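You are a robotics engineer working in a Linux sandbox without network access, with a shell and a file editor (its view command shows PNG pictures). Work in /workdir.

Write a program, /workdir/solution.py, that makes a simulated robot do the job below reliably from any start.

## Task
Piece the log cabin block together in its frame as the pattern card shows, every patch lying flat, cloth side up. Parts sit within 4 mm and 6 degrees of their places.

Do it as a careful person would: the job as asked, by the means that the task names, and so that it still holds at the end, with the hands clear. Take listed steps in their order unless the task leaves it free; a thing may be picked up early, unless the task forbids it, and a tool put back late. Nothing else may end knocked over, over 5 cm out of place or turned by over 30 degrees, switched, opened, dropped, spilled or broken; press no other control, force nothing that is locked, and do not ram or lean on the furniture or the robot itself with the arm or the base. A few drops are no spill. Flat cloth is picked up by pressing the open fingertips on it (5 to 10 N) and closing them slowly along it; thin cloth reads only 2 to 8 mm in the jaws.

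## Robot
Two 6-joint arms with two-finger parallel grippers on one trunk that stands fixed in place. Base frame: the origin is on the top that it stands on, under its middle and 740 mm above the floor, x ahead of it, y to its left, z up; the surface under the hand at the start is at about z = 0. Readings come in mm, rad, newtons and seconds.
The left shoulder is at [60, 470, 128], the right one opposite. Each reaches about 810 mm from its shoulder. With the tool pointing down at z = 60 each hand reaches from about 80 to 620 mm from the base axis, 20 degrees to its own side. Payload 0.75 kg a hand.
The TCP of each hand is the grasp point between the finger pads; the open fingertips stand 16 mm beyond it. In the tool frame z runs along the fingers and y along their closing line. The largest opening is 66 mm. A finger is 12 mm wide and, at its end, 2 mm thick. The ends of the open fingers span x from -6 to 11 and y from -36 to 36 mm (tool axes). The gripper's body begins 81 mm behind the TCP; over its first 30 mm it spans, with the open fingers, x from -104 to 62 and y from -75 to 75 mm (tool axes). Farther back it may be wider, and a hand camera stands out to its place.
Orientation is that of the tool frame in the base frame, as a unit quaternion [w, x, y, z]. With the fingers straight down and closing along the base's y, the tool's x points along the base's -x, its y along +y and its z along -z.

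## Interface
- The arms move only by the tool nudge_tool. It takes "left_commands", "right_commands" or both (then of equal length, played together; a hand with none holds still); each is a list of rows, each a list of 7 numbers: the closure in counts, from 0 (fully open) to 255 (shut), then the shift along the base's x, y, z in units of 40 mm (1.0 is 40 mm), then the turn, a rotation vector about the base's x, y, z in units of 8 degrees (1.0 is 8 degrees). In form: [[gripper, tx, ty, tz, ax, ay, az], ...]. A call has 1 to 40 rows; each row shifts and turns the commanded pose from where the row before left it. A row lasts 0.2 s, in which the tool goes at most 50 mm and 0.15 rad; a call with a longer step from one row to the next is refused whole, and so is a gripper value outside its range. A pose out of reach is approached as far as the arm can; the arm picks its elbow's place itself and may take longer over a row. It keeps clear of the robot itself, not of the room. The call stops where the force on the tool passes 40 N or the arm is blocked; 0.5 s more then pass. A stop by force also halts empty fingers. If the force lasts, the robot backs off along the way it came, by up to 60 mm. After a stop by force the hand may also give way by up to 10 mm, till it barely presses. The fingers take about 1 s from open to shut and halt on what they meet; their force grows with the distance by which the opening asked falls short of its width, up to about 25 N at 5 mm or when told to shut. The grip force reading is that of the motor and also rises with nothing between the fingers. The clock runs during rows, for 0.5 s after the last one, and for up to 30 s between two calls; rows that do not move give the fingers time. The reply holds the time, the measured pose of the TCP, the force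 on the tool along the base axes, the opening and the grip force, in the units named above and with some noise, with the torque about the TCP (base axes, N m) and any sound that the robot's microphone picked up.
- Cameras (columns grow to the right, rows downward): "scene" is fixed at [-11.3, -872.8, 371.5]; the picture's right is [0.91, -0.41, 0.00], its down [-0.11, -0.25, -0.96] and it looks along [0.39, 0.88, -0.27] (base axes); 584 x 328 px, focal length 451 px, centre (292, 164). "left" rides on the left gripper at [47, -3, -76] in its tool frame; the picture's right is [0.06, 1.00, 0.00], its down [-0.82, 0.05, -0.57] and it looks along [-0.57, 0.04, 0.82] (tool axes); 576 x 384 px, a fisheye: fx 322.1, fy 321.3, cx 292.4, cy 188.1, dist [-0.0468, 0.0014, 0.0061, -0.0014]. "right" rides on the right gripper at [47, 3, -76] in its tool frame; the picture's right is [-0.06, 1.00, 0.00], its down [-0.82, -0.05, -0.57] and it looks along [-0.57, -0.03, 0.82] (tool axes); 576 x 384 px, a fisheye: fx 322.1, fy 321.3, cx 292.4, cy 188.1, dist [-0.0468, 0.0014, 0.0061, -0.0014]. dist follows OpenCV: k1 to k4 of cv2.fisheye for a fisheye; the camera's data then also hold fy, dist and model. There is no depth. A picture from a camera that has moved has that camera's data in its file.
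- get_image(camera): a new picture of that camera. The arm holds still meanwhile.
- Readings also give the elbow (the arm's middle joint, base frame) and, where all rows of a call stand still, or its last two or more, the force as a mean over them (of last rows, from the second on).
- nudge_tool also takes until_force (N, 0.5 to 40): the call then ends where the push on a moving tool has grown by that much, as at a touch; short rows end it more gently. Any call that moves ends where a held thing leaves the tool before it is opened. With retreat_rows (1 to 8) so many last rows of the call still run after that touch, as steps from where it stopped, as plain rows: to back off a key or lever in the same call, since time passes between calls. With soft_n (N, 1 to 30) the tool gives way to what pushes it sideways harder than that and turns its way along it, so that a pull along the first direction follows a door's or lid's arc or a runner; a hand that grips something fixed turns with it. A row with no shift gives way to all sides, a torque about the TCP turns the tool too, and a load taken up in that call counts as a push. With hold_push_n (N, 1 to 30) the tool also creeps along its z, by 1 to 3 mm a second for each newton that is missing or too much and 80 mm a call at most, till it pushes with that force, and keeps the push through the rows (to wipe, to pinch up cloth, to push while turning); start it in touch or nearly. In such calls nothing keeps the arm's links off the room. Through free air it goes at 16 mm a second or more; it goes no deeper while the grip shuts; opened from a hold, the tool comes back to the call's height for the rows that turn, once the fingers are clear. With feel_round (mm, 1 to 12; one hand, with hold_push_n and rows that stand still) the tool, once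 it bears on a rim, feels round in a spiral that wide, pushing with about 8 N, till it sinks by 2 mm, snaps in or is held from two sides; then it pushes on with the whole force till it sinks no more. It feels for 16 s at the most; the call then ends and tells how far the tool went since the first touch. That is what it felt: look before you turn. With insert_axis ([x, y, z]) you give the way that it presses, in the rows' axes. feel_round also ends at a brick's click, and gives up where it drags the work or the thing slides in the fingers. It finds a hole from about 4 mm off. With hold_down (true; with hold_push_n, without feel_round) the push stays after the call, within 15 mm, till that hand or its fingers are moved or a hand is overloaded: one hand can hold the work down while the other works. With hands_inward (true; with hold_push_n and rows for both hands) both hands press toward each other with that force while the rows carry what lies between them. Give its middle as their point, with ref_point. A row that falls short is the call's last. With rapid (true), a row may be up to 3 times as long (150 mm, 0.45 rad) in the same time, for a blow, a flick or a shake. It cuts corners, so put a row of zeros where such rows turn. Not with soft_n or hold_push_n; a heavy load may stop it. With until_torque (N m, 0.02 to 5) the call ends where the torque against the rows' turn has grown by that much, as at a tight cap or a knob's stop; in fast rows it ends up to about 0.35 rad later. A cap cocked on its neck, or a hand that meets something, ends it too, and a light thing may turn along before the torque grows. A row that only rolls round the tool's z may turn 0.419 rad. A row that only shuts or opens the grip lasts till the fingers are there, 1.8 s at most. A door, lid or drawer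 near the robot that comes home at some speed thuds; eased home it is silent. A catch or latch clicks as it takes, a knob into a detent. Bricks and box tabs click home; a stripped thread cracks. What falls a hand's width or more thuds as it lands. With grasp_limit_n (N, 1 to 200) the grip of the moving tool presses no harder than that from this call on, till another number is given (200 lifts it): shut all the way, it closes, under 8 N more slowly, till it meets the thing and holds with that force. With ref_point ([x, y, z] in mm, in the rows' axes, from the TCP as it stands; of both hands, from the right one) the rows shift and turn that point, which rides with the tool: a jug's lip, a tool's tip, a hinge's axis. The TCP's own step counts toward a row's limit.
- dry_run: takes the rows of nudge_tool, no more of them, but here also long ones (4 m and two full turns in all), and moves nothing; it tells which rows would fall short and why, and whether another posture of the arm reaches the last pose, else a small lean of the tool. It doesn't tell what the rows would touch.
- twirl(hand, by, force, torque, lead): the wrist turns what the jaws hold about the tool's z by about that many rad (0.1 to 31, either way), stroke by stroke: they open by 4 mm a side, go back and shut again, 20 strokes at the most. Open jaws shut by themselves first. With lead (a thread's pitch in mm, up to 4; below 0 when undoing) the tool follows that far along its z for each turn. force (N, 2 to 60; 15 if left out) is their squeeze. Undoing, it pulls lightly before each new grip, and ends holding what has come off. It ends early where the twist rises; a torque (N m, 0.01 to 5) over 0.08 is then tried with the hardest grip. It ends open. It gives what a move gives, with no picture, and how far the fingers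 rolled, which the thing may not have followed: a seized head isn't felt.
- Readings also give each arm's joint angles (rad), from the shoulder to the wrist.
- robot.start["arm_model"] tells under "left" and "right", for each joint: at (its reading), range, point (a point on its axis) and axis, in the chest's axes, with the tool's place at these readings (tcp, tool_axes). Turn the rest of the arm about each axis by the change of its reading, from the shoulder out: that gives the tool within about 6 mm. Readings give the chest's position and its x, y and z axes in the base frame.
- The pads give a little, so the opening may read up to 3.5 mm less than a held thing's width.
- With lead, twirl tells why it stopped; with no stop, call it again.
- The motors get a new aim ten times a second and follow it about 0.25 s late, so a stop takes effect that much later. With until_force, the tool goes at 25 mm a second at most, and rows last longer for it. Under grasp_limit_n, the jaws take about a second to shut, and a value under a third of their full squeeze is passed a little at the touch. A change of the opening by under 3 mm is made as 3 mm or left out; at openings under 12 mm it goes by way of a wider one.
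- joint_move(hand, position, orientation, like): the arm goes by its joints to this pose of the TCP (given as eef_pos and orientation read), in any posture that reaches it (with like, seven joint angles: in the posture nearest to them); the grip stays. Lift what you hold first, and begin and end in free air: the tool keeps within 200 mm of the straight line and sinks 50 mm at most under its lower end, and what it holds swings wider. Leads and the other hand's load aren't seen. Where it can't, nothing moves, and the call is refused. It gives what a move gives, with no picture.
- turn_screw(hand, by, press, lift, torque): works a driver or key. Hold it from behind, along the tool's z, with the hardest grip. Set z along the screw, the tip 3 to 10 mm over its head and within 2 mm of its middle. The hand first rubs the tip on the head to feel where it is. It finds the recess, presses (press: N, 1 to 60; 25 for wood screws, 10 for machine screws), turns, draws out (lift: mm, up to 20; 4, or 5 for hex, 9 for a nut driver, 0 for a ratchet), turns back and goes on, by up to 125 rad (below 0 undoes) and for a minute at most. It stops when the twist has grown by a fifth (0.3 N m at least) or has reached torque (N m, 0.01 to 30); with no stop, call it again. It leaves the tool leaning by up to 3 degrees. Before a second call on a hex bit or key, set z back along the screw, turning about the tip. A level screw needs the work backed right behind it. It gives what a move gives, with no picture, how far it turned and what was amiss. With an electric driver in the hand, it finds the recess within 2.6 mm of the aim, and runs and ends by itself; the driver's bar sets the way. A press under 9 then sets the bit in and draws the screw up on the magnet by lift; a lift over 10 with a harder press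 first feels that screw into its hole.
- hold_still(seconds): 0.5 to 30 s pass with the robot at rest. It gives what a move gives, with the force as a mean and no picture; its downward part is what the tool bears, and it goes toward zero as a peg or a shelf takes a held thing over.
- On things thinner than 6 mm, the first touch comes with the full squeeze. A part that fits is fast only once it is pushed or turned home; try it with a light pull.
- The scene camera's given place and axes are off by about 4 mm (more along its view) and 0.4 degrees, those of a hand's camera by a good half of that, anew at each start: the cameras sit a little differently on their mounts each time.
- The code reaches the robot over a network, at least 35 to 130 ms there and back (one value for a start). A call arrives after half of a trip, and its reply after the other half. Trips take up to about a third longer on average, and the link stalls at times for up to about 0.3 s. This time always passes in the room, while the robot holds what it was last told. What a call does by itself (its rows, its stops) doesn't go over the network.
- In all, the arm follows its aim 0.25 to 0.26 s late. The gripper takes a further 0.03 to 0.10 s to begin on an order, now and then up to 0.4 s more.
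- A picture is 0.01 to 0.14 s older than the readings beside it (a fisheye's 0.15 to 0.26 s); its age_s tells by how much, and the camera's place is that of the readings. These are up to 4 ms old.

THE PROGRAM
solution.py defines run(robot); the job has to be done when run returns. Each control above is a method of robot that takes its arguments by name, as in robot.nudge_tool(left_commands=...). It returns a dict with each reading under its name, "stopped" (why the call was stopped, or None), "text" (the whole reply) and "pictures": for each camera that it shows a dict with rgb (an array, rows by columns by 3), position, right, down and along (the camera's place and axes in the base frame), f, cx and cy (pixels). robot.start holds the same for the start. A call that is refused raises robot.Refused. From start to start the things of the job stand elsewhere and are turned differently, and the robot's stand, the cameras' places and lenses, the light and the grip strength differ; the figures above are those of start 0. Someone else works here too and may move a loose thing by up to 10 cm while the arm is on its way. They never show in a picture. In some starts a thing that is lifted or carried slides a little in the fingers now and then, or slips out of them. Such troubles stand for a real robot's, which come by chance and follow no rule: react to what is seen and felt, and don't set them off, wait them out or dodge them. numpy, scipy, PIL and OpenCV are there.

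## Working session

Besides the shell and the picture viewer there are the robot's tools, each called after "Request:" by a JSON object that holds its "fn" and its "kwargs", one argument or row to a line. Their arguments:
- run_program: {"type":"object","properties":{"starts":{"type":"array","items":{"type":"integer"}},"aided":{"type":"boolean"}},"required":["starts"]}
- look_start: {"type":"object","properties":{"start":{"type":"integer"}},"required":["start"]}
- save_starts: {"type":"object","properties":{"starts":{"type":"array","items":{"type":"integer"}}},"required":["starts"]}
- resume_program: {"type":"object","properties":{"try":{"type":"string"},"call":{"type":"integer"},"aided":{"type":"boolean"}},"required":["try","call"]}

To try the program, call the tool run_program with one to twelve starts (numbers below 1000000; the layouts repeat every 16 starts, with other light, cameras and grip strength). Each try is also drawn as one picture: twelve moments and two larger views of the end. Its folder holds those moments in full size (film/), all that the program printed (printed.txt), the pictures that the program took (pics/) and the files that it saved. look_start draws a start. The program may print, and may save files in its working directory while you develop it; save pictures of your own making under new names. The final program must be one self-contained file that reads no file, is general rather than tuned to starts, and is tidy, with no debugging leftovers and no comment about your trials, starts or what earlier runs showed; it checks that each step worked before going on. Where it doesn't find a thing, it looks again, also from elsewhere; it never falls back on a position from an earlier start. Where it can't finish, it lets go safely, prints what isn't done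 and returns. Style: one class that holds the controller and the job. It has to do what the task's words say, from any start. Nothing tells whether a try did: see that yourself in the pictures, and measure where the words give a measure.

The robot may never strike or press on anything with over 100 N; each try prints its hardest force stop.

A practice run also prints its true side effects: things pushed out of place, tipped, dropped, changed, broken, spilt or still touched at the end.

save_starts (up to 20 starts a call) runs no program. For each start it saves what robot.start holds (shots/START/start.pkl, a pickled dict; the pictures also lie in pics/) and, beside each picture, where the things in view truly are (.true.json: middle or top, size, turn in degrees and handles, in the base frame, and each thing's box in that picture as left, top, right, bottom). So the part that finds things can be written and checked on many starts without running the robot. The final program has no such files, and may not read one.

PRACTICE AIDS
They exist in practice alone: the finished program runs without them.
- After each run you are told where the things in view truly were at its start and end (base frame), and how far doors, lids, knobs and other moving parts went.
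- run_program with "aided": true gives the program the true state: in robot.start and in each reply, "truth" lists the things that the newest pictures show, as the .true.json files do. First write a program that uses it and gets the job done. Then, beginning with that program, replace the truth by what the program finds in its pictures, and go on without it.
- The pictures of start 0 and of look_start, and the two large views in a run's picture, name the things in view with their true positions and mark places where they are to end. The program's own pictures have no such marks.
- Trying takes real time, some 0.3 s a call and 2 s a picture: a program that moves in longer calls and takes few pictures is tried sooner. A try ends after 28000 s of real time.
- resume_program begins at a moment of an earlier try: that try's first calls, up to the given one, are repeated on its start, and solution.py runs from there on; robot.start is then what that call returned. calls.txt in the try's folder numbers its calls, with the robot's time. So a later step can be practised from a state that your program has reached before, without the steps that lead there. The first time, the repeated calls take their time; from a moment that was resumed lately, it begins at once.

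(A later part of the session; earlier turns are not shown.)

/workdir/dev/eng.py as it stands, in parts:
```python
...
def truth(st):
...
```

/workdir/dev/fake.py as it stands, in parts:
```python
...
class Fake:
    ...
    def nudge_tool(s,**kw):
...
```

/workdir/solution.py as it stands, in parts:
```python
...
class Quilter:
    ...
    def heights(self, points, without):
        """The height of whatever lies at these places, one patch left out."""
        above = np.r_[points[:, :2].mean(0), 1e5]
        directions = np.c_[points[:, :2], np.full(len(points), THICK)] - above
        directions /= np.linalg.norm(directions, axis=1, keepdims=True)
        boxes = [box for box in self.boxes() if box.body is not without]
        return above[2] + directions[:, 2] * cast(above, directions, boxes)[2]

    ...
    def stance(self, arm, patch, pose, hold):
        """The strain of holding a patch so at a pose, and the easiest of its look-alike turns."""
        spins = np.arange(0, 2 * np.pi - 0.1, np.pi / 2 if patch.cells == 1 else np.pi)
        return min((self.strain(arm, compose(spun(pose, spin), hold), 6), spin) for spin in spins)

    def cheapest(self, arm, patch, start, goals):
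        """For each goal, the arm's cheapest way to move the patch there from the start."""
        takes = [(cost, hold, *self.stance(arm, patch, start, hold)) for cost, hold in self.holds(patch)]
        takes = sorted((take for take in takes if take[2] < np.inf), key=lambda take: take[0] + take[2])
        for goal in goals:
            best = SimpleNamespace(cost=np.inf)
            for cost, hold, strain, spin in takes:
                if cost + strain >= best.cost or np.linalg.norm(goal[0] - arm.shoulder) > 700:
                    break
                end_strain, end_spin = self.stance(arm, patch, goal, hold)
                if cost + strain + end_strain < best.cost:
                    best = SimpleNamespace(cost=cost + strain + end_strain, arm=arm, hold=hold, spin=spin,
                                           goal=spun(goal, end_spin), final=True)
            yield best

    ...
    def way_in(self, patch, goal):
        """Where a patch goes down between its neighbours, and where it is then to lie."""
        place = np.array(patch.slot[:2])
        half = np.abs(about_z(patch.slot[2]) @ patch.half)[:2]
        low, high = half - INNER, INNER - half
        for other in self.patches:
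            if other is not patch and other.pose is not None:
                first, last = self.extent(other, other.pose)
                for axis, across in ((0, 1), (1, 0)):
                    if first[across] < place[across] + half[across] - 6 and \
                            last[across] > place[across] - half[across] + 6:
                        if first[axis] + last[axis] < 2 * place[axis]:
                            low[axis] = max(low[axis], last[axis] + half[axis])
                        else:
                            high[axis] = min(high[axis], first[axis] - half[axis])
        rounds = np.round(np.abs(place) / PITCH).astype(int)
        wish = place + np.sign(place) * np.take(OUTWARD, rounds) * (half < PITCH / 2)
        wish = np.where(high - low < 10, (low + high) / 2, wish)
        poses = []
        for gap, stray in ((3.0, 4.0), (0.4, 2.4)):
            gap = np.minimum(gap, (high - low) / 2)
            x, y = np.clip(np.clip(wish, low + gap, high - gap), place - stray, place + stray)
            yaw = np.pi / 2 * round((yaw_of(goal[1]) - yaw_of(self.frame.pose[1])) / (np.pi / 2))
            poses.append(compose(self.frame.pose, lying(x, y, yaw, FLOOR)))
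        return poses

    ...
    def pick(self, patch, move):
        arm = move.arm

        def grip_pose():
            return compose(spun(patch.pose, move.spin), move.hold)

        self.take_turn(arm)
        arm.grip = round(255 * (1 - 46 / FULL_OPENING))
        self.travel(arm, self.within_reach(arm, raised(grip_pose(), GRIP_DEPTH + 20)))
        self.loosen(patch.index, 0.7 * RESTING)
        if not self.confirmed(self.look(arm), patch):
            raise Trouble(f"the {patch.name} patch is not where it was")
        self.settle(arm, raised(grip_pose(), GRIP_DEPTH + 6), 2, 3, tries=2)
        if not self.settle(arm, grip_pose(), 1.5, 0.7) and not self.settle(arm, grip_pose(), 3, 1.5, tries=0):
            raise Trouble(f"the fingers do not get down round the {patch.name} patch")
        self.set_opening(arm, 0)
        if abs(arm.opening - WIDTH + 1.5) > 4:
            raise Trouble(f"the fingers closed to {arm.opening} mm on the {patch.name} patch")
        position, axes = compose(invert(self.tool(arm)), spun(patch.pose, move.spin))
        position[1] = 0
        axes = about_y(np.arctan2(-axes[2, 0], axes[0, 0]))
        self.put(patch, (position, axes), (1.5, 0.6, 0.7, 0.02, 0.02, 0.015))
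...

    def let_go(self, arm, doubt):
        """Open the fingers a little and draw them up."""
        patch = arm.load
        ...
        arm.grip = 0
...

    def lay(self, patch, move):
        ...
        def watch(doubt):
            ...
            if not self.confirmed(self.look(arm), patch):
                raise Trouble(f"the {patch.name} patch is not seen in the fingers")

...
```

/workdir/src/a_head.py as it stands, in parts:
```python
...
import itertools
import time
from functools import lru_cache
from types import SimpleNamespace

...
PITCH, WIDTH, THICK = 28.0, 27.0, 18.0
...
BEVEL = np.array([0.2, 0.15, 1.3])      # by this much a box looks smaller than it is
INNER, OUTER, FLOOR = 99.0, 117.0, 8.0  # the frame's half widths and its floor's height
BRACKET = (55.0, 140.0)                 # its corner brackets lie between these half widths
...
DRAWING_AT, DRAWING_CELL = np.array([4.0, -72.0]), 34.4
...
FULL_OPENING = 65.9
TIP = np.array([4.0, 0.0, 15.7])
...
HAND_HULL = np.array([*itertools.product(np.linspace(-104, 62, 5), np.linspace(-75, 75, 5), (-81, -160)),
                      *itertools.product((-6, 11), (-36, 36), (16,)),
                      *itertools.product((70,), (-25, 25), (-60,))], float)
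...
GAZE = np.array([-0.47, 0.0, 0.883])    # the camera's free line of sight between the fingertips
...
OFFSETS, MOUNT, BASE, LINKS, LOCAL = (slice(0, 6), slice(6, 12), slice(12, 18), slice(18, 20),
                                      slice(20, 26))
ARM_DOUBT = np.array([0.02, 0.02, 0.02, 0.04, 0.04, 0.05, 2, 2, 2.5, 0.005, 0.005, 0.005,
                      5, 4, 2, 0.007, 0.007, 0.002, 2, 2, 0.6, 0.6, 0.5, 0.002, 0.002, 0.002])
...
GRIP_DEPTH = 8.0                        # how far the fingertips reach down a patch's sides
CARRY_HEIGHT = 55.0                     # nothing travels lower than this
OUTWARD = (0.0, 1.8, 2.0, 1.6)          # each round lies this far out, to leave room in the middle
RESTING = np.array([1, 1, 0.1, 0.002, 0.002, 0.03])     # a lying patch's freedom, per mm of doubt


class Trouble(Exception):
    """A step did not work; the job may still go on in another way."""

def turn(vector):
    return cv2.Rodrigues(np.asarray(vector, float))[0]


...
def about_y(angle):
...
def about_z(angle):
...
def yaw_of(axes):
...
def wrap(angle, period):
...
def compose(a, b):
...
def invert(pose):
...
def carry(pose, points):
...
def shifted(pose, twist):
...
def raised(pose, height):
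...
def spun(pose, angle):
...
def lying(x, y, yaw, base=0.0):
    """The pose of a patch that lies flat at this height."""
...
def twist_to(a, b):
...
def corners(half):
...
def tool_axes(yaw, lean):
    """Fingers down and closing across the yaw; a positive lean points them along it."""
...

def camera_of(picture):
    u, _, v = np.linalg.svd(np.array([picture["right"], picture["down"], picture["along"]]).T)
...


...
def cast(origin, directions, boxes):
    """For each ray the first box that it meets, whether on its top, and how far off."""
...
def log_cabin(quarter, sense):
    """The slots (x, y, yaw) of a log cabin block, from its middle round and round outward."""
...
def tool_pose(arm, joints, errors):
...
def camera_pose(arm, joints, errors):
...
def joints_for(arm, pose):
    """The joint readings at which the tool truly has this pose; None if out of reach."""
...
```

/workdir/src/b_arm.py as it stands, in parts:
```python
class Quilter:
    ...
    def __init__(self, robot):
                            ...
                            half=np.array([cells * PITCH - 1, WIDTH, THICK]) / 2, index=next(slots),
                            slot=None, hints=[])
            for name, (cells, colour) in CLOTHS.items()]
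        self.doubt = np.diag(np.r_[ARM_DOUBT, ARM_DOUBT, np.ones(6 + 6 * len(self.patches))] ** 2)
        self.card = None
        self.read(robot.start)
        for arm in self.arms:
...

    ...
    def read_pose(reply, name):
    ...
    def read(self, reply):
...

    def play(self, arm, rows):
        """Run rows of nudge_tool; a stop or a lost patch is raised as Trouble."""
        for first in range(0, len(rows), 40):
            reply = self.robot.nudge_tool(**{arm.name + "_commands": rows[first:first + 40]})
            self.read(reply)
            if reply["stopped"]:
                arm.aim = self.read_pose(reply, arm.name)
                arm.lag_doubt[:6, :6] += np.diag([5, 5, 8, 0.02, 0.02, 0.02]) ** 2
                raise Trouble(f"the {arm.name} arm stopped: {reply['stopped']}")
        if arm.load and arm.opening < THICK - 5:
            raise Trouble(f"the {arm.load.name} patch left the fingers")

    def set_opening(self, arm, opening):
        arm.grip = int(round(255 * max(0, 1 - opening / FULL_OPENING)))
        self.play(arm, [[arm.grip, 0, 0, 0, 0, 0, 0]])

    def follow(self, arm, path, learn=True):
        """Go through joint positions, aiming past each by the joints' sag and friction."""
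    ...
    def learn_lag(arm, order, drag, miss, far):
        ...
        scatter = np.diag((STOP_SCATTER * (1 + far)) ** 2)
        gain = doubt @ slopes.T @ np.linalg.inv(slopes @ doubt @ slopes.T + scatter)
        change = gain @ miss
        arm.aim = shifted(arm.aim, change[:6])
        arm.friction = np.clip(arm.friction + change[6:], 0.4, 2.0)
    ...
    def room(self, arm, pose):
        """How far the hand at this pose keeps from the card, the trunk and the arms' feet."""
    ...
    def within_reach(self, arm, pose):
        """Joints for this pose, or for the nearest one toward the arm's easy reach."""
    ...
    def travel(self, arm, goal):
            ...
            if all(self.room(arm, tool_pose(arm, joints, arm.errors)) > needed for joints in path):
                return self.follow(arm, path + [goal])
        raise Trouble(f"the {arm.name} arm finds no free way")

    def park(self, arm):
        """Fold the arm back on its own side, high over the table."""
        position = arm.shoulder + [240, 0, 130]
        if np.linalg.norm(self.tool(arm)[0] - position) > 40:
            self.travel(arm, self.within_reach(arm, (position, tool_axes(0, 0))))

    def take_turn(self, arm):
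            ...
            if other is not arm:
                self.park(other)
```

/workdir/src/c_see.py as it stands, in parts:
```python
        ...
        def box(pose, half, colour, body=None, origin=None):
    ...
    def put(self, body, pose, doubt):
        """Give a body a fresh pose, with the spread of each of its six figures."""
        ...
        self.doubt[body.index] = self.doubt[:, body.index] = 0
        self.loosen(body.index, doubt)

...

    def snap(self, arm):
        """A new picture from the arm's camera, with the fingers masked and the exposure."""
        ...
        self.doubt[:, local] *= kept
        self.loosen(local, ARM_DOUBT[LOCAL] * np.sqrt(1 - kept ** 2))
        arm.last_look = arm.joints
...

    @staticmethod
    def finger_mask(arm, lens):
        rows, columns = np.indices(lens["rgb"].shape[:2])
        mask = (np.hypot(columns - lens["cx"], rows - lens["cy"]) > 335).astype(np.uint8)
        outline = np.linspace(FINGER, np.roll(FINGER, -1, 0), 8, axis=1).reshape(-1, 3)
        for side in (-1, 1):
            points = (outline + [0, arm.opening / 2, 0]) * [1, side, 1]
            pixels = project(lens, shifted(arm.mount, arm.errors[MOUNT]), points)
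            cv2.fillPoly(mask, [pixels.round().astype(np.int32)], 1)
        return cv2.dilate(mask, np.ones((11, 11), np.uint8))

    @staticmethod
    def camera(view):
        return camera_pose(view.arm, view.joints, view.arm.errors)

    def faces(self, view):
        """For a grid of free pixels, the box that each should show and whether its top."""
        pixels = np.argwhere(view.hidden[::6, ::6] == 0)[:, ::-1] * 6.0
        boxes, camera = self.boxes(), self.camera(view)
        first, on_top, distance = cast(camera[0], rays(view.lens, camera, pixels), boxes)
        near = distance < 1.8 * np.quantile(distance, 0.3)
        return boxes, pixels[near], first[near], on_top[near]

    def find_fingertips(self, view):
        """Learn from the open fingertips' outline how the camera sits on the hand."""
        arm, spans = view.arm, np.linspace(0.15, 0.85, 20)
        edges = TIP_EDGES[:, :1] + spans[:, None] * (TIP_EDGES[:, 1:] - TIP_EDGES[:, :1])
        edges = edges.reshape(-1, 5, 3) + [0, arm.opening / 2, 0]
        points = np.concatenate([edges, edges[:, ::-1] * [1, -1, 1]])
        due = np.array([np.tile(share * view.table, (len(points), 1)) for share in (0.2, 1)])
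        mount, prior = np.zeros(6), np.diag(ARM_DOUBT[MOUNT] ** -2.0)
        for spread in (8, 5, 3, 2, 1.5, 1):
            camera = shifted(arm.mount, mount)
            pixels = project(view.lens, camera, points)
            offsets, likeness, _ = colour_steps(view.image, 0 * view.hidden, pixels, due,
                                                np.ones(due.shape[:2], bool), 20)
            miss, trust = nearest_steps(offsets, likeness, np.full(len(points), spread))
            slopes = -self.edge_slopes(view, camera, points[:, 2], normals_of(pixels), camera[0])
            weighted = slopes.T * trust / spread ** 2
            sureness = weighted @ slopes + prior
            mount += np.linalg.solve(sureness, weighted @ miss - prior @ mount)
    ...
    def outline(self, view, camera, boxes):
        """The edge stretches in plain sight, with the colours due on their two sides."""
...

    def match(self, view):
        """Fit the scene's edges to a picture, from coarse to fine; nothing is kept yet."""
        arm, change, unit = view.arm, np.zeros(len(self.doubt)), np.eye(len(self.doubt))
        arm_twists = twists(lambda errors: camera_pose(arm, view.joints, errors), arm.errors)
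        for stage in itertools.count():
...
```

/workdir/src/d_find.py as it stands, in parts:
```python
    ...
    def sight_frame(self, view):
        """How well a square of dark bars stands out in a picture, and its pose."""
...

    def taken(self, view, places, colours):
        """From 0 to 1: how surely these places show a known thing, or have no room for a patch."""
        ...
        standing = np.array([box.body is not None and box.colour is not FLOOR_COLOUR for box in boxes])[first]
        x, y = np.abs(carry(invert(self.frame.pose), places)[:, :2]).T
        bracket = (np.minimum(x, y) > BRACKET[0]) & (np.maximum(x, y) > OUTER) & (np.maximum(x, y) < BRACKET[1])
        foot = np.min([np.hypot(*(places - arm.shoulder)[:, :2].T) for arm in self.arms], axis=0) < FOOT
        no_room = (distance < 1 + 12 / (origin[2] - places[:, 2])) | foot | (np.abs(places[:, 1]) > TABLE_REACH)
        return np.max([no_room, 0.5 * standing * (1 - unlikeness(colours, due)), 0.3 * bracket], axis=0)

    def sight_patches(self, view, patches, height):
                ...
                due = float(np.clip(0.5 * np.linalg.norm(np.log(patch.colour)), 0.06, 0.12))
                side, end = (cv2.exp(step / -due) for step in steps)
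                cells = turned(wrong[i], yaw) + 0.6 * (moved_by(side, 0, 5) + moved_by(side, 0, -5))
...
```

```bash
cd /workdir/src; python3 - <<'E'
def sub(path, pairs):
    s=open(path).read()
    for a,b in pairs:
        assert s.count(a)==1,(path,a,s.count(a))
        s=s.replace(a,b)
    open(path,'w').write(s)
def cut(path,a,b,new):
    s=open(path).read(); i=s.index(a); j=s.index(b,i) if b else len(s); open(path,'w').write(s[:i]+new+s[j:])

sub('a_head.py',[
("OUTWARD = (0.0, 1.8, 2.0, 1.6) ","OUTWARD = (0.0, 1.8, 2.0, 1.3) "),
('''RESTING = np.array([1, 1, 0.1, 0.002, 0.002, 0.03])     # a lying patch's freedom, per mm of doubt
''','''STATIONS = [(x, side * y) for side in (-1, 1)
            for x, y in ((480, 150), (500, 400), (320, 290), (220, 420), (170, 150))]

# How a patch may shift and turn, in its own axes and per mm of doubt: lying flat, and held.
RESTING = np.array([1, 1, 0.1, 0.002, 0.002, 0.03])
HELD = np.array([1, 0.2, 0.5, 0.005, 0.015, 0.005])
'''),
('''def camera_of(picture):''','''def heading_of(tool):
    return yaw_of(-tool[1])


def camera_of(picture):'''),
])

sub('b_arm.py',[
("slot=None, hints=[])","slot=None, hints=[], last=None, unsure=False, tries=0)"),
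("        self.card = None\n","        self.card = self.active = None\n"),
])
cut('b_arm.py','    def play(','    def set_opening','''    def play(self, arm, rows):
        """Run rows of nudge_tool; a stop or a patch that leaves the fingers is raised as Trouble."""
        for first in range(0, len(rows), 40):
            reply = self.robot.nudge_tool(**{arm.name + "_commands": rows[first:first + 40]})
            self.read(reply)
            if reply["stopped"]:
                arm.aim = self.read_pose(reply, arm.name)
                arm.lag_doubt[:6, :6] += np.diag([3, 3, 4, 0.01, 0.01, 0.01]) ** 2
            if arm.load and arm.opening < THICK - 5:
                self.lose(arm.load, "slipped out of the fingers")
            if reply["stopped"]:
                raise Trouble(f"the {arm.name} arm {reply['stopped']}")

''')
sub('b_arm.py',[
('''        gain = doubt @ slopes.T @ np.linalg.inv(slopes @ doubt @ slopes.T + scatter)
        change = gain @ miss
''','''        sureness = np.linalg.inv(slopes @ doubt @ slopes.T + scatter)
        gain = doubt @ slopes.T @ sureness
        change = gain @ miss / max(1, np.sqrt(miss @ sureness @ miss) / 4)
'''),
('''                return self.follow(arm, path + [goal])
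        raise Trouble(f"the {arm.name} arm finds no free way")
''','''                break
        else:
            raise Trouble(f"the {arm.name} arm finds no free way")
        self.follow(arm, path + [goal])
        if np.linalg.norm(self.tool(arm)[0] - ends[1][0]) > 20:
            arm.lag_doubt[:6, :6] += np.diag([20, 20, 20, 0.1, 0.1, 0.1]) ** 2
            raise Trouble(f"the {arm.name} arm fell short of {ends[1][0].round()}")
'''),
('''                self.park(other)
''','''                self.park(other)
        self.active = arm
'''),
])

cut('c_see.py','        self.loosen(body.index, doubt)','    def snap(','''        self.loosen(body, doubt)

    def loosen(self, body, doubt):
        """Let a body shift and turn by this much more, along and about its own axes."""
        spread = np.kron(np.eye(2), body.pose[1]) * doubt
        self.doubt[body.index, body.index] += spread @ spread.T

    def pose_of(self, patch):
        return compose(self.tool(patch.holder), patch.pose) if patch.holder else patch.pose

    def lose(self, patch, why):
        """Forget where a patch is, but for its last place, and raise that as Trouble."""
        patch.last, patch.pose = self.pose_of(patch)[0], None
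        if patch.holder:
            patch.holder.load = patch.holder = None
        raise Trouble(f"the {patch.name} patch {why}")

''')
sub('c_see.py',[
("self.loosen(local, ARM_DOUBT[LOCAL] * np.sqrt(1 - kept ** 2))","self.doubt[local, local] += np.diag(ARM_DOUBT[LOCAL] ** 2 * (1 - kept ** 2))"),
('''    def match(self, view):
        """Fit the scene's edges to a picture, from coarse to fine; nothing is kept yet."""
        arm, change, unit = view.arm, np.zeros(len(self.doubt)), np.eye(len(self.doubt))
''','''    def match(self, view, frame_seen=None):
        """Fit the scene's edges to a picture, from coarse to fine; nothing is kept yet."""
        arm, change, unit = view.arm, np.zeros(len(self.doubt)), np.eye(len(self.doubt))
        if frame_seen is not None:
            change[self.frame.index] = twist_to(self.frame.pose, frame_seen)
'''),
])
cut('c_see.py','    @staticmethod\n    def support',None,'''    @staticmethod
    def support(boxes, outline, trust, seen):
        """For each body in sight, the share that was found of each long side and each end."""
        names = np.array([boxes[i].body.name for i in outline.owner])
        weights = seen * np.minimum(outline.contrast / 50, 1)
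        support = {}
        for name in set(names[seen]):
            sides = [weights * (names == name) * (outline.edge // 2 == side) for side in range(4)]
            support[name] = [side @ trust / side.sum() if side.sum() > 0.9 else None for side in sides]
        return support

    @staticmethod
    def confirms(fit, body):
        """Whether a body's long sides and ends, so far as they are in sight, were found."""
        sides = fit.support.get(body.name, [])
        pairs = [[share for share in pair if share is not None] for pair in (sides[:2], sides[2:])]
        return any(pairs) and all(max(pair) > 0.5 for pair in pairs if pair)

    def keep(self, fit):
        """Take a fit over as the filter's new state."""
        for arm in self.arms:
            arm.errors = arm.errors + fit.change[arm.index]
        for body in [self.frame, *self.patches]:
            if body.pose is not None:
                body.pose = shifted(body.pose, fit.change[body.index])
        self.doubt = fit.doubt
        return fit

    def look(self, arm):
        return self.keep(self.match(self.snap(arm)))

    def face(self, arms, point, distance, heading=None, slant=0.2):
        """Turn one arm's camera on a point, as near as may be at this heading and slant from plumb."""
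        choices = []
        for arm, yaw, lean, share in itertools.product(arms, np.radians(range(0, 360, 15)),
                                                       np.radians(range(-30, 50, 10)), (1, 0.8)):
            axes = tool_axes(yaw, lean)
            pose = (point - axes @ (share * distance * GAZE + arm.mount[0]), axes)
            joints = joints_for(arm, pose)
            if joints is not None and carry(pose, HAND_HULL)[:, 2].min() > CARRY_HEIGHT:
                cost = (3 * abs(np.arccos(-(axes @ GAZE)[2]) - slant) + 2 * (1 - share)
                        + 0.5 * self.strain(arm, pose, 30) + 0.2 * np.abs(joints - arm.joints).max()
                        + (0 if heading is None else abs(wrap(yaw - heading, 2 * np.pi)))
                        + 1.5 * (arm is not self.active))
                choices.append((cost, arm, joints))
        cost, arm, joints = min(choices, key=lambda choice: choice[0], default=(np.inf, None, None))
        if cost == np.inf:
            raise Trouble(f"no camera can face {np.round(point)}")
        self.take_turn(arm)
        arm.grip = 0
        self.travel(arm, joints)
        return arm
''')

s=open('d_find.py').read()
s+='''
    def calibrate(self, arm):
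        """Find the frame, and learn the arm's errors from views all round it."""
        side, has_tips, known = np.sign(arm.shoulder[1]), False, self.frame.pose
        middle = np.array([350.0, 0, 0]) if known is None else known[0]
        for heading, (x, y) in itertools.product((-1.0, 0.7), ((0, 0), (0, 140), (0, -140), (-130, 0))):
            view = self.snap(self.face([arm], middle + [x, y, 0], 380, side * heading, 0.3))
            has_tips = has_tips or self.find_fingertips(view)
            score, pose = self.sight_frame(view)
            if has_tips and score > 0.6:
                if known is None:
                    self.put(self.frame, pose, (40, 40, 0.1, 0.001, 0.001, 0.2))
                fit = self.match(view, pose)
                if self.confirms(fit, self.frame):
                    break
                self.frame.pose = known
        else:
            raise Trouble(f"the {arm.name} camera does not find the frame")
        self.keep(fit)
        for heading, slant in ((0.7, 0.3), (-2.6, 0.4), (2.1, 0.0)):
            fit = self.match(self.snap(self.face([arm], self.frame.pose[0], 300, side * heading, slant)))
            if self.confirms(fit, self.frame):
                self.keep(fit)
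        return view.table

    def read_card(self, arm, table):
        """Find the pattern card behind the frame, and read each patch's slot from its drawing."""
        def best_card(point, feet):
            view = self.snap(self.face([arm], point, 430, 0, 0.9))
            view.table = table
            foot = self.sight_card(view, feet).foot
            near = itertools.product(range(-12, 13, 3), range(-12, 13, 3), np.radians(range(-6, 7, 2)))
            return self.sight_card(view, foot + np.array(list(near)))

        for ahead, aside in itertools.product((300, 220), (0, 150, -150)):
            x, y, _ = self.frame.pose[0] + [ahead, aside, 0]
            feet = list(itertools.product(np.arange(x - 220, x + 60, 12), np.arange(y - 220, y + 220, 12),
                                          np.radians(range(-24, 25, 8))))
            best = best_card(np.array([x, y + DRAWING_AT[1], 100]), feet)
            if best.cost < 0.55 and best.hidden > 0.03:
                best = best_card(carry(best.card, np.r_[DRAWING_AT, 0]), feet)
            if best.cost < 0.35 and best.hidden < 0.2:
                self.card = best.card
                for patch, slot in zip(self.patches, best.slots):
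                    patch.slot = slot
                return
        raise Trouble("the pattern card is not found")

    @staticmethod
    def freedom(patch):
        """How a patch that has fallen or been pushed may be off, in its own axes."""
        return np.array([3, 3, 4, 0.2, 5 / patch.half[0], min(0.15, 3 / patch.half[0])])

    def scan(self, patches, point, distance, heading, limit):
        """Look at a point; take up the patches that show plainly, and note the others' likely places."""
        missing = [patch for patch in reversed(patches) if patch.pose is None]
        if not missing:
            return
        view = self.snap(self.face(self.arms, point, distance, heading))
        bases = (0,) if all(patch.last is None for patch in missing) else (0, FLOOR, 17, FLOOR + THICK)
        sightings = zip(*(self.sight_patches(view, missing, base + THICK) for base in bases))
        for patch, options in zip(missing, sightings):
            cost, pose = min(options, key=lambda option: option[0])
            if cost < 1.55:
                patch.hints.append((cost, pose))
            if cost < limit and self.heights(pose[0][None], patch)[0] < pose[0][2] + 3:
                patch.unsure = patch.last is not None
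                self.put(patch, pose, self.freedom(patch) if patch.unsure else 3 * RESTING)
        fit = self.match(view)
        mistaken = [patch for patch in missing if patch.pose is not None and not self.confirms(fit, patch)]
        for patch in mistaken:
            patch.pose = None
        self.keep(self.match(view) if mistaken else fit)

    def find(self, patches):
        """Search where patches were last and then the whole table, and look closer at what is like one."""
        lasts = [patch.last[:2] for patch in patches if patch.last is not None]
        for heading, places in itertools.product((None, 0.0, 2.1, -2.1), (lasts, STATIONS)):
            for x, y in places:
                self.scan(patches, np.array([x, y, THICK]), 380 if places is STATIONS else 300, heading, 0.3)
            for patch in reversed(patches):
                hints, patch.hints = sorted(patch.hints, key=lambda hint: hint[0]), []
                for _, (position, axes) in hints[:3]:
                    along = yaw_of(axes) + np.pi * (axes[0, 0] < 0) + (heading or 0)
                    self.scan([patch], position, 200 + patch.half[0], along, 1.0)
                patch.hints = []
            if all(patch.pose is not None for patch in patches):
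                return
        raise Trouble("not found: " + ", ".join(patch.name for patch in patches if patch.pose is None))

    def flat_pose(self, patch):
        """The patch's pose if it lies flat on what is under its middle, else None."""
        position, axes = patch.pose
        flat = lying(*position[:2], yaw_of(axes), self.heights(position[None], patch)[0])
        ends = corners(patch.half)
        return flat if np.abs(carry(patch.pose, ends) - carry(flat, ends))[:, 2].max() < 4 else None

    def measure(self, patch):
        """Look at a patch from where the hand is and from other sides, to learn how it lies."""
        self.loosen(patch, self.freedom(patch))
        self.look(self.active)
        heading, found = heading_of(self.tool(self.active)), 0
        for step in (2.3, -2.3, 0):
            arm = self.face(self.arms, patch.pose[0], 150 + 1.3 * patch.half[0], heading + step, 0.45)
            if self.confirms(self.look(arm), patch):
                flat, found = self.flat_pose(patch), found + 1
                if flat is not None:
                    rows = np.arange(len(self.doubt))[patch.index][2:5]
                    gain = self.doubt[:, rows] @ np.linalg.inv(self.doubt[np.ix_(rows, rows)]
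                                                               + np.diag(RESTING[2:5] ** 2))
                    self.keep(SimpleNamespace(change=gain @ twist_to(patch.pose, flat)[2:5],
                                              doubt=self.doubt - gain @ self.doubt[rows]))
                if flat is not None or found == 2:
                    patch.unsure = False
                    return
        self.lose(patch, "is not where it should be")
'''
open('d_find.py','w').write(s)
E
cat > e_job.py <<'E'

    # ---------------------------------------------------------------- planning

    def heights(self, points, without):
        """The height of whatever lies at these places, one patch left out."""
        above = np.r_[points[:, :2].mean(0), 1e5]
        directions = np.c_[points[:, :2], np.full(len(points), THICK)] - above
        directions /= np.linalg.norm(directions, axis=1, keepdims=True)
        boxes = [box for box in self.boxes() if box.body is not without]
        heights = above[2] + directions[:, 2] * cast(above, directions, boxes)[2]
        return heights + BEVEL[2] * (heights > FLOOR + 2)

    def finger_room(self, pose, opening, patch):
        """How far the fingers, from shut on a patch to this opening, keep above everything else."""
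        section = [(y, TIP[2]) for y in np.linspace(WIDTH / 2 + 0.5, opening / 2 + 3, 6)]
        section += [(opening / 2 + 3 + up / 2, TIP[2] - up) for up in (8, 16, 32)]
        points = carry(pose, np.array([(x, side * y, z) for x in (-5, 0, 4, 8, 13) for y, z in section
                                       for side in (-1, 1)]))
        return (points[:, 2] - self.heights(points, patch)).min()

    @staticmethod
    def holds(patch):
        """Ways to hold a patch: their cost, the opening and the tool's pose in the patch's axes."""
        alongs = [along for along in (0, -12, 12, -24, 24) if abs(along) < patch.half[0] - 12]
        grips = ((0, 46, GRIP_DEPTH), (1.5, 35, GRIP_DEPTH), (4, 35, GRIP_DEPTH - 3))
        for lean, along, (cost, opening, depth) in itertools.product(np.radians(range(-25, 26, 5)), alongs, grips):
            axes = tool_axes(0, lean)
            tip = np.array([along, 0, THICK / 2 - depth + 2 * abs(np.sin(lean))])
            yield SimpleNamespace(cost=cost + (lean / 0.26) ** 2 + (along / 15) ** 2, opening=opening,
                                  pose=(tip - axes @ TIP, axes))

    def stance(self, arm, patch, pose, hold, taking):
        """The strain of holding a patch so at a pose, and the easiest of its look-alike turns."""
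        options = [(np.inf, 0)]
        for spin in np.arange(0, 2 * np.pi - 0.1, np.pi / 2 if patch.cells == 1 else np.pi):
            tool = compose(spun(pose, spin), hold.pose)
            strain = self.strain(arm, tool, 6)
            if strain < np.inf and not (taking and self.finger_room(tool, hold.opening, patch) < 1):
                options.append((strain, spin))
        return min(options)

    def cheapest(self, arm, patch, start, goals):
        """For each goal, the arm's cheapest way to move the patch there from the start."""
        takes = [(hold, *self.stance(arm, patch, start, hold, start is patch.pose)) for hold in self.holds(patch)]
        takes.sort(key=lambda take: take[0].cost + take[1])
        for goal in goals:
            best = SimpleNamespace(cost=np.inf)
            for hold, strain, spin in takes:
                if hold.cost + strain >= best.cost or np.linalg.norm(goal[0] - arm.shoulder) > 700:
                    break
                end_strain, end_spin = self.stance(arm, patch, goal, hold, False)
                if hold.cost + strain + end_strain < best.cost:
                    best = SimpleNamespace(cost=hold.cost + strain + end_strain, arm=arm, hold=hold, spin=spin,
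                                           goal=spun(goal, end_spin), final=True)
            yield best

    def surroundings(self, patch, pose):
        """The heights under a patch at this pose and round it, as far as the fingers need room."""
        reach = patch.half[:2] + [9, 17]
        points = carry(pose, np.array(list(itertools.product(
            np.linspace(-reach[0], reach[0], 4 + 2 * patch.cells), np.linspace(-reach[1], reach[1], 5), (0,)))))
        return np.maximum(self.heights(points, patch), FLOOR * self.on_bracket(points))

    def free_spots(self, patch):
        """Poses near the middle at which the patch can be put down."""
        middle = self.frame.pose[0]
        for x, y, yaw in itertools.product(range(-200, 161, 20), range(-160, 161, 20),
                                           np.radians((0, 60, 90, 120))):
            pose = lying(middle[0] + x, middle[1] + y, yaw)
            if abs(pose[0][1]) < 150:
                heights = self.surroundings(patch, pose)
                if np.ptp(heights) < 1 and heights.max() < FLOOR + 1:
                    yield raised(pose, heights.mean())

    def slot_pose(self, patch):
        return compose(self.frame.pose, lying(*patch.slot, FLOOR))

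    def plan(self, patch):
        """A patch's next move: to its slot, or first to where the other arm can take it; or None."""
        slot = self.slot_pose(patch)
        moves = [next(self.cheapest(arm, patch, patch.pose, [slot])) for arm in self.arms]
        if min(move.cost for move in moves) > 3:
            spots = list(self.free_spots(patch))
            onward = np.min([[move.cost for move in self.cheapest(arm, patch, slot, spots)]
                             for arm in self.arms], axis=0)
            for arm in self.arms:
                for move, rest in zip(self.cheapest(arm, patch, patch.pose, spots), onward):
                    move.cost, move.final = move.cost + rest + 3, False
                    moves.append(move)
        best = min(moves, key=lambda move: move.cost)
        return best if best.cost < np.inf else None

    def in_frame(self, pose):
        return compose(invert(self.frame.pose), pose)

    @staticmethod
    def outward(patch):
        """The step by which a patch is to lie outside its slot, to leave room in the middle."""
        place, half = np.array(patch.slot[:2]), np.abs(about_z(patch.slot[2]) @ patch.half)[:2]
        rounds = np.round(np.abs(place) / PITCH).astype(int)
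        return np.sign(place) * np.take(OUTWARD, rounds) * (half < PITCH / 2)

    def way_in(self, patch, axes):
        """Where a patch goes down between its neighbours, and where it is then to lie."""
        place = np.array(patch.slot[:2])
        half = np.abs(about_z(patch.slot[2]) @ patch.half)[:2]
        low, high = half - INNER, INNER - half
        for other in self.patches:
            if other is not patch and other.pose is not None:
                points = carry(self.in_frame(other.pose), corners(other.half))[:, :2]
                first, last = points.min(0), points.max(0)
                for axis, across in ((0, 1), (1, 0)):
                    if max(first[across] - place[across], place[across] - last[across]) < half[across] - 6:
                        if first[axis] + last[axis] < 2 * place[axis]:
                            low[axis] = max(low[axis], last[axis] + half[axis])
                        else:
                            high[axis] = min(high[axis], first[axis] - half[axis])
        wish = np.where(high - low < 10, (low + high) / 2, place + self.outward(patch))
        yaw = np.pi / 2 * round((yaw_of(axes) - yaw_of(self.frame.pose[1])) / (np.pi / 2))
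        poses = []
        for gap, stray in ((3.0, 4.0), (0.3, 2.2)):
            gap = np.minimum(gap, (high - low) / 2)
            x, y = np.clip(np.clip(wish, low + gap, high - gap), place - stray, place + stray)
            poses.append(compose(self.frame.pose, lying(x, y, yaw, FLOOR)))
        return poses

    def misplacement(self, patch):
        """How far a patch is shifted (in the frame's axes) and turned from its slot."""
        position, axes = self.in_frame(patch.pose)
        period = np.pi / 2 if patch.cells == 1 else np.pi
        return position[:2] - patch.slot[:2], abs(wrap(yaw_of(axes) - patch.slot[2], period))

    def seated(self, patch):
        """Whether a patch is known to lie flat in its slot."""
        if patch.pose is None or patch.unsure or patch.holder:
            return False
        (shift, angle), flat = self.misplacement(patch), self.flat_pose(patch)
        return flat is not None and flat[0][2] < THICK + 1 and np.hypot(*shift) < 3.3 and angle < np.radians(4.5)

    def leaves_room(self, patch):
        """Whether a seated patch lies far enough out for those that are still to come inside it."""
        (shift, angle), outward = self.misplacement(patch), self.outward(patch)
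        wanted = np.hypot(*outward)
        lack = wanted - shift @ outward / wanted + angle * patch.half[0] if wanted else 0
        return lack < 1.7 or patch.cells == 1 or patch.tries > 3 or any(
            self.seated(other) for other in self.patches if other.cells < patch.cells)

    # ---------------------------------------------------------------- handling

    def pick(self, patch, move):
        """Look at a patch closely, bring the fingers down round it and take it."""
        arm = move.arm

        def grip_pose(above):
            return compose(spun(patch.pose, move.spin), raised(move.hold.pose, above))

        def check(doubt):
            self.loosen(patch, doubt * RESTING)
            fit = self.match(self.snap(arm))
            if not self.confirms(fit, patch):
                self.lose(patch, "is not where it was")
            self.keep(fit)

        self.face([arm], patch.pose[0], 160 + patch.half[0], heading_of(grip_pose(0)), 0.5)
        check(2.0)
        arm.grip = self.closure(move.hold.opening)
        self.travel(arm, self.within_reach(arm, grip_pose(GRIP_DEPTH + 20)))
        check(0.7)
        margin = min(3, (move.hold.opening - WIDTH) / 2 - 2)
        self.settle(arm, grip_pose(GRIP_DEPTH + 6), 0.7 * margin, 3, tries=3)
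        patch.unsure = True
        if not (self.settle(arm, grip_pose(0), 1.5, 0.7, tries=4) or self.settle(arm, grip_pose(0), 3, 1.8, tries=0)):
            raise Trouble(f"the fingers do not get down round the {patch.name} patch")
        self.set_opening(arm, 0)
        opening = arm.opening
        if abs(opening - WIDTH + 1.5) > 4:
            self.set_opening(arm, move.hold.opening)
            raise Trouble(f"the fingers closed to {opening} mm on the {patch.name} patch")
        position, axes = compose(invert(self.tool(arm)), spun(patch.pose, move.spin))
        position[1] = 0
        self.put(patch, (position, about_y(np.arctan2(-axes[2, 0], axes[0, 0]))), (1, 0.6, 0.5, 0.02, 0.02, 0.015))
        patch.holder, arm.load = arm, patch

    def watch(self, patch, doubt):
        """Measure how a patch sits in the fingers; it may have slid."""
        view = self.snap(patch.holder)
        for wider in (doubt, 4, 9):
            self.loosen(patch, wider * HELD)
            fit = self.match(view)
            if self.confirms(fit, patch):
                return self.keep(fit)
        raise Trouble(f"the {patch.name} patch is not seen in the fingers")

    @staticmethod
    def holding(patch, pose, lift):
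        """The tool's pose that has the held patch so high over a pose."""
        return compose(raised(pose, lift), invert(patch.pose))

    def bring_over(self, patch, pose):
        self.travel(patch.holder, self.within_reach(patch.holder, self.holding(
            patch, pose, CARRY_HEIGHT + THICK / 2 - pose[0][2])))

    def let_go(self, patch):
        """Open the fingers a little and draw them up."""
        arm, (position, axes) = patch.holder, self.pose_of(patch)
        patch.holder = arm.load = None
        self.put(patch, lying(*position[:2], yaw_of(axes), self.heights(position[None], patch)[0]), RESTING)
        self.set_opening(arm, WIDTH + 7)
        self.glide(arm, raised(self.tool(arm), 14))
        arm.grip = 0
        self.rise(arm)

    def set_down(self, patch, pose):
        """Put the held patch down at a free spot."""
        self.bring_over(patch, pose)
        self.settle(patch.holder, self.holding(patch, pose, 12), 3, 3, tries=2)
        self.settle(patch.holder, self.holding(patch, pose, 1.5), 3, 1.5, tries=2)
        self.let_go(patch)

    def lay(self, patch, goal):
        """Let the held patch into its slot: a long one with one end first, up to the wall there."""
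        arm, slide = patch.holder, 2.5 * (patch.cells > 2)
        entry, rest = self.way_in(patch, goal[1])

        def tipped(end, along, lift, rise=0.0):
            pivot, axes = patch.half * [end, 0, -1], about_y(end * rise / (2 * patch.half[0]))
            return self.holding(patch, compose(entry, (pivot - axes @ pivot + [end * along, 0, 0], axes)), lift)

        end = min((1, -1), key=lambda end: self.strain(arm, tipped(end, 0, 0, THICK), 0))
        self.bring_over(patch, entry)
        for doubt, margin in ((2.0, 1.5), (0.8, 0.7)):
            self.watch(patch, doubt)
            entry, rest = self.way_in(patch, goal[1])
            self.settle(arm, tipped(end, -slide, THICK + 4), margin, 2, tries=5)
        lift = max(1.2, 1.5 - self.finger_room(self.holding(patch, rest, 0), WIDTH + 7, patch))
        if slide:
            for along, rise in ((-slide, THICK + 3 - lift), (slide, THICK + 3 - lift), (slide, 0)):
                self.glide(arm, tipped(end, along, lift, rise), learn=False)
        else:
            self.settle(arm, tipped(end, 0, lift), 2.5, 2, tries=2)
        self.settle(arm, self.holding(patch, rest, lift), 0.7, 1.2, tries=4)
        self.let_go(patch)
        for other in self.patches:
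            if self.seated(other):
                self.loosen(other, 0.5 * RESTING / [1, 1, 5, 1, 1, other.cells])

    def drag(self, patch, point, shift):
        """Press the shut fingertips on a point of a patch's top and draw it along."""
        def pressing(axes, step):
            return point + step - axes @ TIP, axes

        options = [(self.strain(arm, pressing(axes, 0), 6) + (lean / 0.26) ** 2 + (arm is not self.active)
                    + 0.2 * abs(wrap(yaw - heading_of(self.tool(arm)), 2 * np.pi)), arm, axes)
                   for arm in self.arms for yaw in np.radians(range(0, 360, 30))
                   for lean in np.radians(range(-20, 21, 10)) for axes in [tool_axes(yaw, lean)]]
        cost, arm, axes = min(options, key=lambda option: option[0])
        if cost == np.inf:
            raise Trouble(f"no hand reaches the {patch.name} patch")
        self.take_turn(arm)
        self.travel(arm, self.within_reach(arm, pressing(axes, [0, 0, 35])))
        self.look(arm)
        self.set_opening(arm, 0)
        self.settle(arm, pressing(axes, [0, 0, 5]), 1.5, 1.5, tries=3)
        patch.unsure = True
        start = self.tool(arm)[0]
        for step in ([0, 0, -4], np.r_[shift * (1 + 1 / np.hypot(*shift)), -4]):
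            self.glide(arm, pressing(axes, step), learn=False)
        patch.pose = shifted(patch.pose, np.r_[(self.tool(arm)[0] - start)[:2], 0, 0, 0, 0])
        self.glide(arm, raised(self.tool(arm), 12), learn=False)
        arm.grip = 0
        self.rise(arm)

    def ease_in(self, patch):
        """Draw a patch that lies a little off, or is caught on an edge, into its slot."""
        points = np.outer((0, -0.7, 0.7), [patch.half[0] - 13, 0, 0]) + [0, 0, THICK / 2]
        tops = carry(patch.pose, points)
        shifts = (carry(self.way_in(patch, patch.pose[1])[1], points) - tops)[:, :2]
        if self.flat_pose(patch) is None:
            downhill = patch.pose[1][:2, 2]
            return self.drag(patch, tops[0], shifts[0] + 2.5 * downhill / np.hypot(*downhill))
        worst = np.argmax(np.hypot(*shifts.T) + [1, 0, 0])
        self.drag(patch, tops[worst], shifts[worst])

    def ease_out(self, patch):
        """Draw a patch that the fingers cannot get round toward free room."""
        shifts = [about_z(angle)[:2, 0] * 18 for angle in np.radians(range(0, 360, 30))]
        shift = min(shifts, key=lambda shift: self.surroundings(
            patch, shifted(patch.pose, np.r_[shift, 0, 0, 0, 0])).sum())
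        self.drag(patch, carry(patch.pose, patch.half * [0, 0, 1]), shift)
E
cat > f_main.py <<'E'

    # ----------------------------------------------------------------- the job

    def free_hands(self):
        """After a trouble: put down what is still held, and lift the fingers clear."""
        for arm in self.arms:
            patch = arm.load
            if patch:
                hold = SimpleNamespace(pose=invert(patch.pose))
                spots = [(*self.stance(arm, patch, spot, hold, False), spot) for spot in self.free_spots(patch)]
                strain, spin, spot = min(spots, key=lambda option: option[0], default=(np.inf, 0, None))
                if strain == np.inf:
                    position, axes = self.pose_of(patch)
                    spot = lying(*position[:2], yaw_of(axes), self.surroundings(patch, (position, axes)).max())
                self.set_down(patch, spun(spot, spin))
            self.rise(arm)

    def advance(self, patch):
        """Take the next step that brings a patch nearer to lying in its slot."""
        if patch.pose is None:
            self.find([patch])
        elif not patch.unsure:
            shift, angle = self.misplacement(patch)
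            near = np.hypot(*shift) < 10 and angle < 0.2 and patch.pose[0][2] < FLOOR + THICK + 5
            move = None if near and (self.flat_pose(patch) or patch.tries % 2) else self.plan(patch)
            if move is None:
                (self.ease_in if near else self.ease_out)(patch)
            else:
                self.pick(patch, move)
                (self.lay if move.final else self.set_down)(patch, move.goal)
        if patch.unsure:
            self.measure(patch)

    def sew(self):
        """Work on the outermost patch that is not in place, till none is left."""
        while True:
            todo = [patch for patch in reversed(self.patches)
                    if patch.tries < 16 and not (self.seated(patch) and self.leaves_room(patch))]
            if not todo:
                return
            todo[0].tries += 1
            try:
                self.free_hands()
                self.advance(todo[0])
            except Trouble as trouble:
                print(trouble)

    def inspect(self):
        """Look the block over from two sides; a patch that shows in neither view is in doubt."""
        laid, fits = [patch for patch in self.patches if self.seated(patch)], []
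        for patch in laid:
            self.loosen(patch, RESTING)
        for heading in (0.8, -0.8):
            fits.append(self.look(self.face(self.arms, self.frame.pose[0] + [0, 0, THICK], 300, heading, 0.3)))
        for patch in laid:
            patch.unsure = not any(self.confirms(fit, patch) for fit in fits)
        return all(self.seated(patch) for patch in laid)

    def run(self):
        left, right = self.arms
        try:
            self.read_card(left, self.calibrate(left))
            self.calibrate(right)
            with reported():
                self.find(self.patches)
            for _ in range(3):
                self.sew()
                if self.inspect():
                    break
        except Trouble as trouble:
            print(trouble)
        for step in (self.free_hands, self.free_hands, lambda: self.park(left), lambda: self.park(right)):
            with reported():
                step()
        undone = [patch.name for patch in self.patches if not self.seated(patch)]
        print("Not in place: " + ", ".join(undone) if undone else "The block is pieced together.")
E
python3 - <<'E'
def sub(path, pairs):
    s=open(path).read()
    for a,b in pairs:
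        assert s.count(a)==1,(path,a,s.count(a))
        s=s.replace(a,b)
    open(path,'w').write(s)
sub('a_head.py',[("import time\n","import time\nfrom contextlib import contextmanager\n"),
('''def turn(vector):''','''@contextmanager
def reported():
    """Print a Trouble and go on."""
    try:
        yield
    except Trouble as trouble:
        print(trouble)


def turn(vector):''')])
sub('f_main.py',[('''            try:
                self.free_hands()
                self.advance(todo[0])
            except Trouble as trouble:
                print(trouble)
''','''            with reported():
                self.free_hands()
                self.advance(todo[0])
'''),('''        try:
            self.read_card''','''        with reported():
            self.read_card'''),('''        except Trouble as trouble:
            print(trouble)
        for step''','''        for step''')])
sub('b_arm.py',[('''    def set_opening(self, arm, opening):
        arm.grip = int(round(255 * max(0, 1 - opening / FULL_OPENING)))
''','''    @staticmethod
    def closure(opening):
        return round(255 * (1 - opening / FULL_OPENING))

    def set_opening(self, arm, opening):
        arm.grip = self.closure(opening)
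''')])
sub('d_find.py',[('''        x, y = np.abs(carry(invert(self.frame.pose), places)[:, :2]).T
        bracket = (np.minimum(x, y) > BRACKET[0]) & (np.maximum(x, y) > OUTER) & (np.maximum(x, y) < BRACKET[1])
''',''),("0.3 * bracket]","0.3 * self.on_bracket(places)]"),
('''    def taken(self''','''    def on_bracket(self, places):
        near, far = np.sort(np.abs(carry(invert(self.frame.pose), places)[:, :2])).T
        return (near > BRACKET[0]) & (far > OUTER) & (far < BRACKET[1])

    def taken(self''')])
E
cat > x_dev1.py <<'E'


# ---- development harness
import pickle, copy, traceback, builtins
np.set_printoptions(suppress=True, linewidth=200, precision=2)
ORDER = "red cream yellow green teal pink white blue purple orange beige brown black".split()
LOG = open('say.txt', 'w')


def print(*a):
    builtins.print(*a)
    builtins.print('PRINT', *a, file=LOG, flush=True)


class Spy:
    def __init__(self, robot):
        self.r, self.start, self.truth, self.t, self.n = robot, robot.start, {}, 0, 0
        self.note(robot.start)

    def note(self, reply):
        if 'truth' in reply:
            self.truth.update({t['name'].split()[0]: t for t in reply['truth']})
        self.t = reply.get('t', self.t)
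        if reply.get('stopped'):
            builtins.print('STOP', reply['stopped'], file=LOG)
        self.reply = reply if 'left_contact_force' in reply else getattr(self, 'reply', None)
        return reply

    def __getattr__(self, name):
        if name == 'reply':
            raise AttributeError
        def call(**kw):
            self.n += 1
            return self.note(getattr(self.r, name)(**kw))
        return call


def sup(fit):
    return ' '.join(k[:3] + ':' + ''.join('-' if s is None else str(min(9, int(s * 10))) for s in v) for k, v in sorted(fit.support.items()))


class Dev(Quilter):
    def __init__(self, robot):
        super().__init__(Spy(robot))
        self.record = []

    def say(self, *a):
        builtins.print('[%.0f #%d]' % (self.robot.t, self.robot.n), *a, file=LOG, flush=True)

    def snap(self, arm):
        view = super().snap(arm)
        state = copy.deepcopy({k: v for k, v in self.__dict__.items() if k in ('arms', 'frame', 'patches', 'doubt', 'card', 'active')})
        picture = dict(view.lens); picture['rgb'] = cv2.imencode('.png', picture['rgb'])[1]
        self.record.append(dict(n=self.robot.n, arm=arm.name, picture=picture, state=state, truth=dict(self.robot.truth)))
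        return view

    def match(self, view, frame_seen=None):
        fit = super().match(view, frame_seen)
        d = twist_to(self.camera(view), camera_pose(view.arm, view.joints, view.arm.errors + fit.change[view.arm.index]))
        self.say('match', view.arm.name[0], 'dcam', d[:3].round(1), (d[3:] * 1e3).round(0), sup(fit))
        return fit

    def keep(self, fit):
        super().keep(fit)
        self.record[-1]['after'] = dict(errors=[a.errors.copy() for a in self.arms], poses={b.name: b.pose for b in [self.frame, *self.patches]})
        return fit

    def compare(self, what, patch):
        t = self.robot.truth.get(patch.name)
        if patch.pose is None:
            return self.say(what, patch.name, 'unknown', t)
        pose = self.pose_of(patch)
        n = pose[1][:, 2]
        text = 'est %s yaw %.1f tilt %.1f' % (pose[0].round(1), np.degrees(yaw_of(pose[1])), np.degrees(np.arccos(n[2])))
        if patch.holder:
            text += ' held %s' % patch.pose[0].round(1)
        elif patch.slot is not None and np.hypot(*self.misplacement(patch)[0]) < 30:
            text += ' off %s' % self.misplacement(patch)[0].round(1)
        if t:
            text += ' | true %s %s tilt %s err %s' % (t['centre'], t['yaw'], t['tilt'], (pose[0] - t['centre']).round(1))
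        self.say(what, patch.name, text)

    def watch(self, patch, doubt):
        super().watch(patch, doubt)
        self.compare('WATCH', patch)

    def measure(self, patch):
        try:
            super().measure(patch)
        finally:
            self.compare('MEASURED', patch)

    def find(self, patches):
        super().find(patches)
        for p in patches:
            self.compare('FOUND', p)

    def sight_patches(self, view, patches, height):
        best = super().sight_patches(view, patches, height)
        self.say('  sight', height, ' '.join('%s %.2f%s' % (p.name[:3], c, pose[0][:2].round()) for p, (c, pose) in zip(patches, best) if c < 1.55))
        return best

    def sight_card(self, view, feet):
        b = super().sight_card(view, feet)
        self.say('  card %.2f hidden %.2f' % (b.cost, b.hidden), np.round(b.foot, 2), all(np.allclose(s, dict(zip(ORDER, log_cabin(3, 1)))[p.name]) for s, p in zip(b.slots, self.patches)))
        return b

    def plan(self, patch):
        t = time.process_time()
        move = super().plan(patch)
        if move:
            self.say('====', patch.name, move.arm.name, 'cost %.1f' % move.cost, 'final', move.final, 'lean %.0f' % np.degrees(np.arcsin(move.hold.pose[1][0, 2])), move.hold.pose[0], move.hold.opening, move.goal[0].round(), '%.1fs' % (time.process_time() - t))
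        else:
            self.say('====', patch.name, 'no plan')
        return move

    def drag(self, patch, point, shift):
        self.say('DRAG', patch.name, point, shift)
        super().drag(patch, point, shift)

    def settle(self, arm, pose, level=0.6, height=1.2, tries=6, learn=True):
        self.trace = []
        try:
            ok = super().settle(arm, pose, level, height, tries, learn)
            self.say('  settle', ok, ' '.join(self.trace))
        finally:
            self.trace = None
        return ok

    trace = None

    def glide(self, arm, pose, learn=True):
        super().glide(arm, pose, learn)
        d = twist_to(pose, self.tool(arm))
        if self.trace is not None:
            self.trace.append('(%.1f %.1f %.1f|%.0f)' % (*d[:3], 1e3 * d[5]))
        elif not learn:
            self.say('  glide', d[:3].round(1), (1e3 * d[3:]).round(), self.robot.reply.get(arm.name + '_contact_force'))

    def travel(self, arm, goal):
        super().travel(arm, goal)
        d = twist_to(tool_pose(arm, goal, arm.errors), self.tool(arm))
        self.say('  travel', arm.name[0], self.tool(arm)[0].round(0), 'err', d[:3].round(1), (d[3:] * 1e3).round(0))

    def save(self):
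        pickle.dump(self.record, open('log.pkl', 'wb'))
        for p in self.patches:
            self.compare('END', p)
E
cat > x_run2.py <<'E'


def run(robot):
    q = Dev(robot)
    try:
        q.run()
    except Exception:
        print(traceback.format_exc())
    finally:
        q.save()
E
cat > build.sh <<'E'
#!/bin/sh
cd /workdir/src; cat a_head.py b_arm.py c_see.py d_find.py e_job.py f_main.py "$@" > ../solution.py
E
chmod +x build.sh; ./build.sh x_dev1.py x_run2.py; python3 -m pyflakes ../solution.py 2>/dev/null | head; python3 -c "import ast;ast.parse(open('../solution.py').read())"; grep -n "tool_axes(0, lean)" -B3 -A3 e_job.py | head -5
```

```text
24-        alongs = [along for along in (0, -12, 12, -24, 24) if abs(along) < patch.half[0] - 12]
25-        grips = ((0, 46, GRIP_DEPTH), (1.5, 35, GRIP_DEPTH), (4, 35, GRIP_DEPTH - 3))
26-        for lean, along, (cost, opening, depth) in itertools.product(np.radians(range(-25, 26, 5)), alongs, grips):
27:            axes = tool_axes(0, lean)
28-            tip = np.array([along, 0, THICK / 2 - depth + 2 * abs(np.sin(lean))])
```

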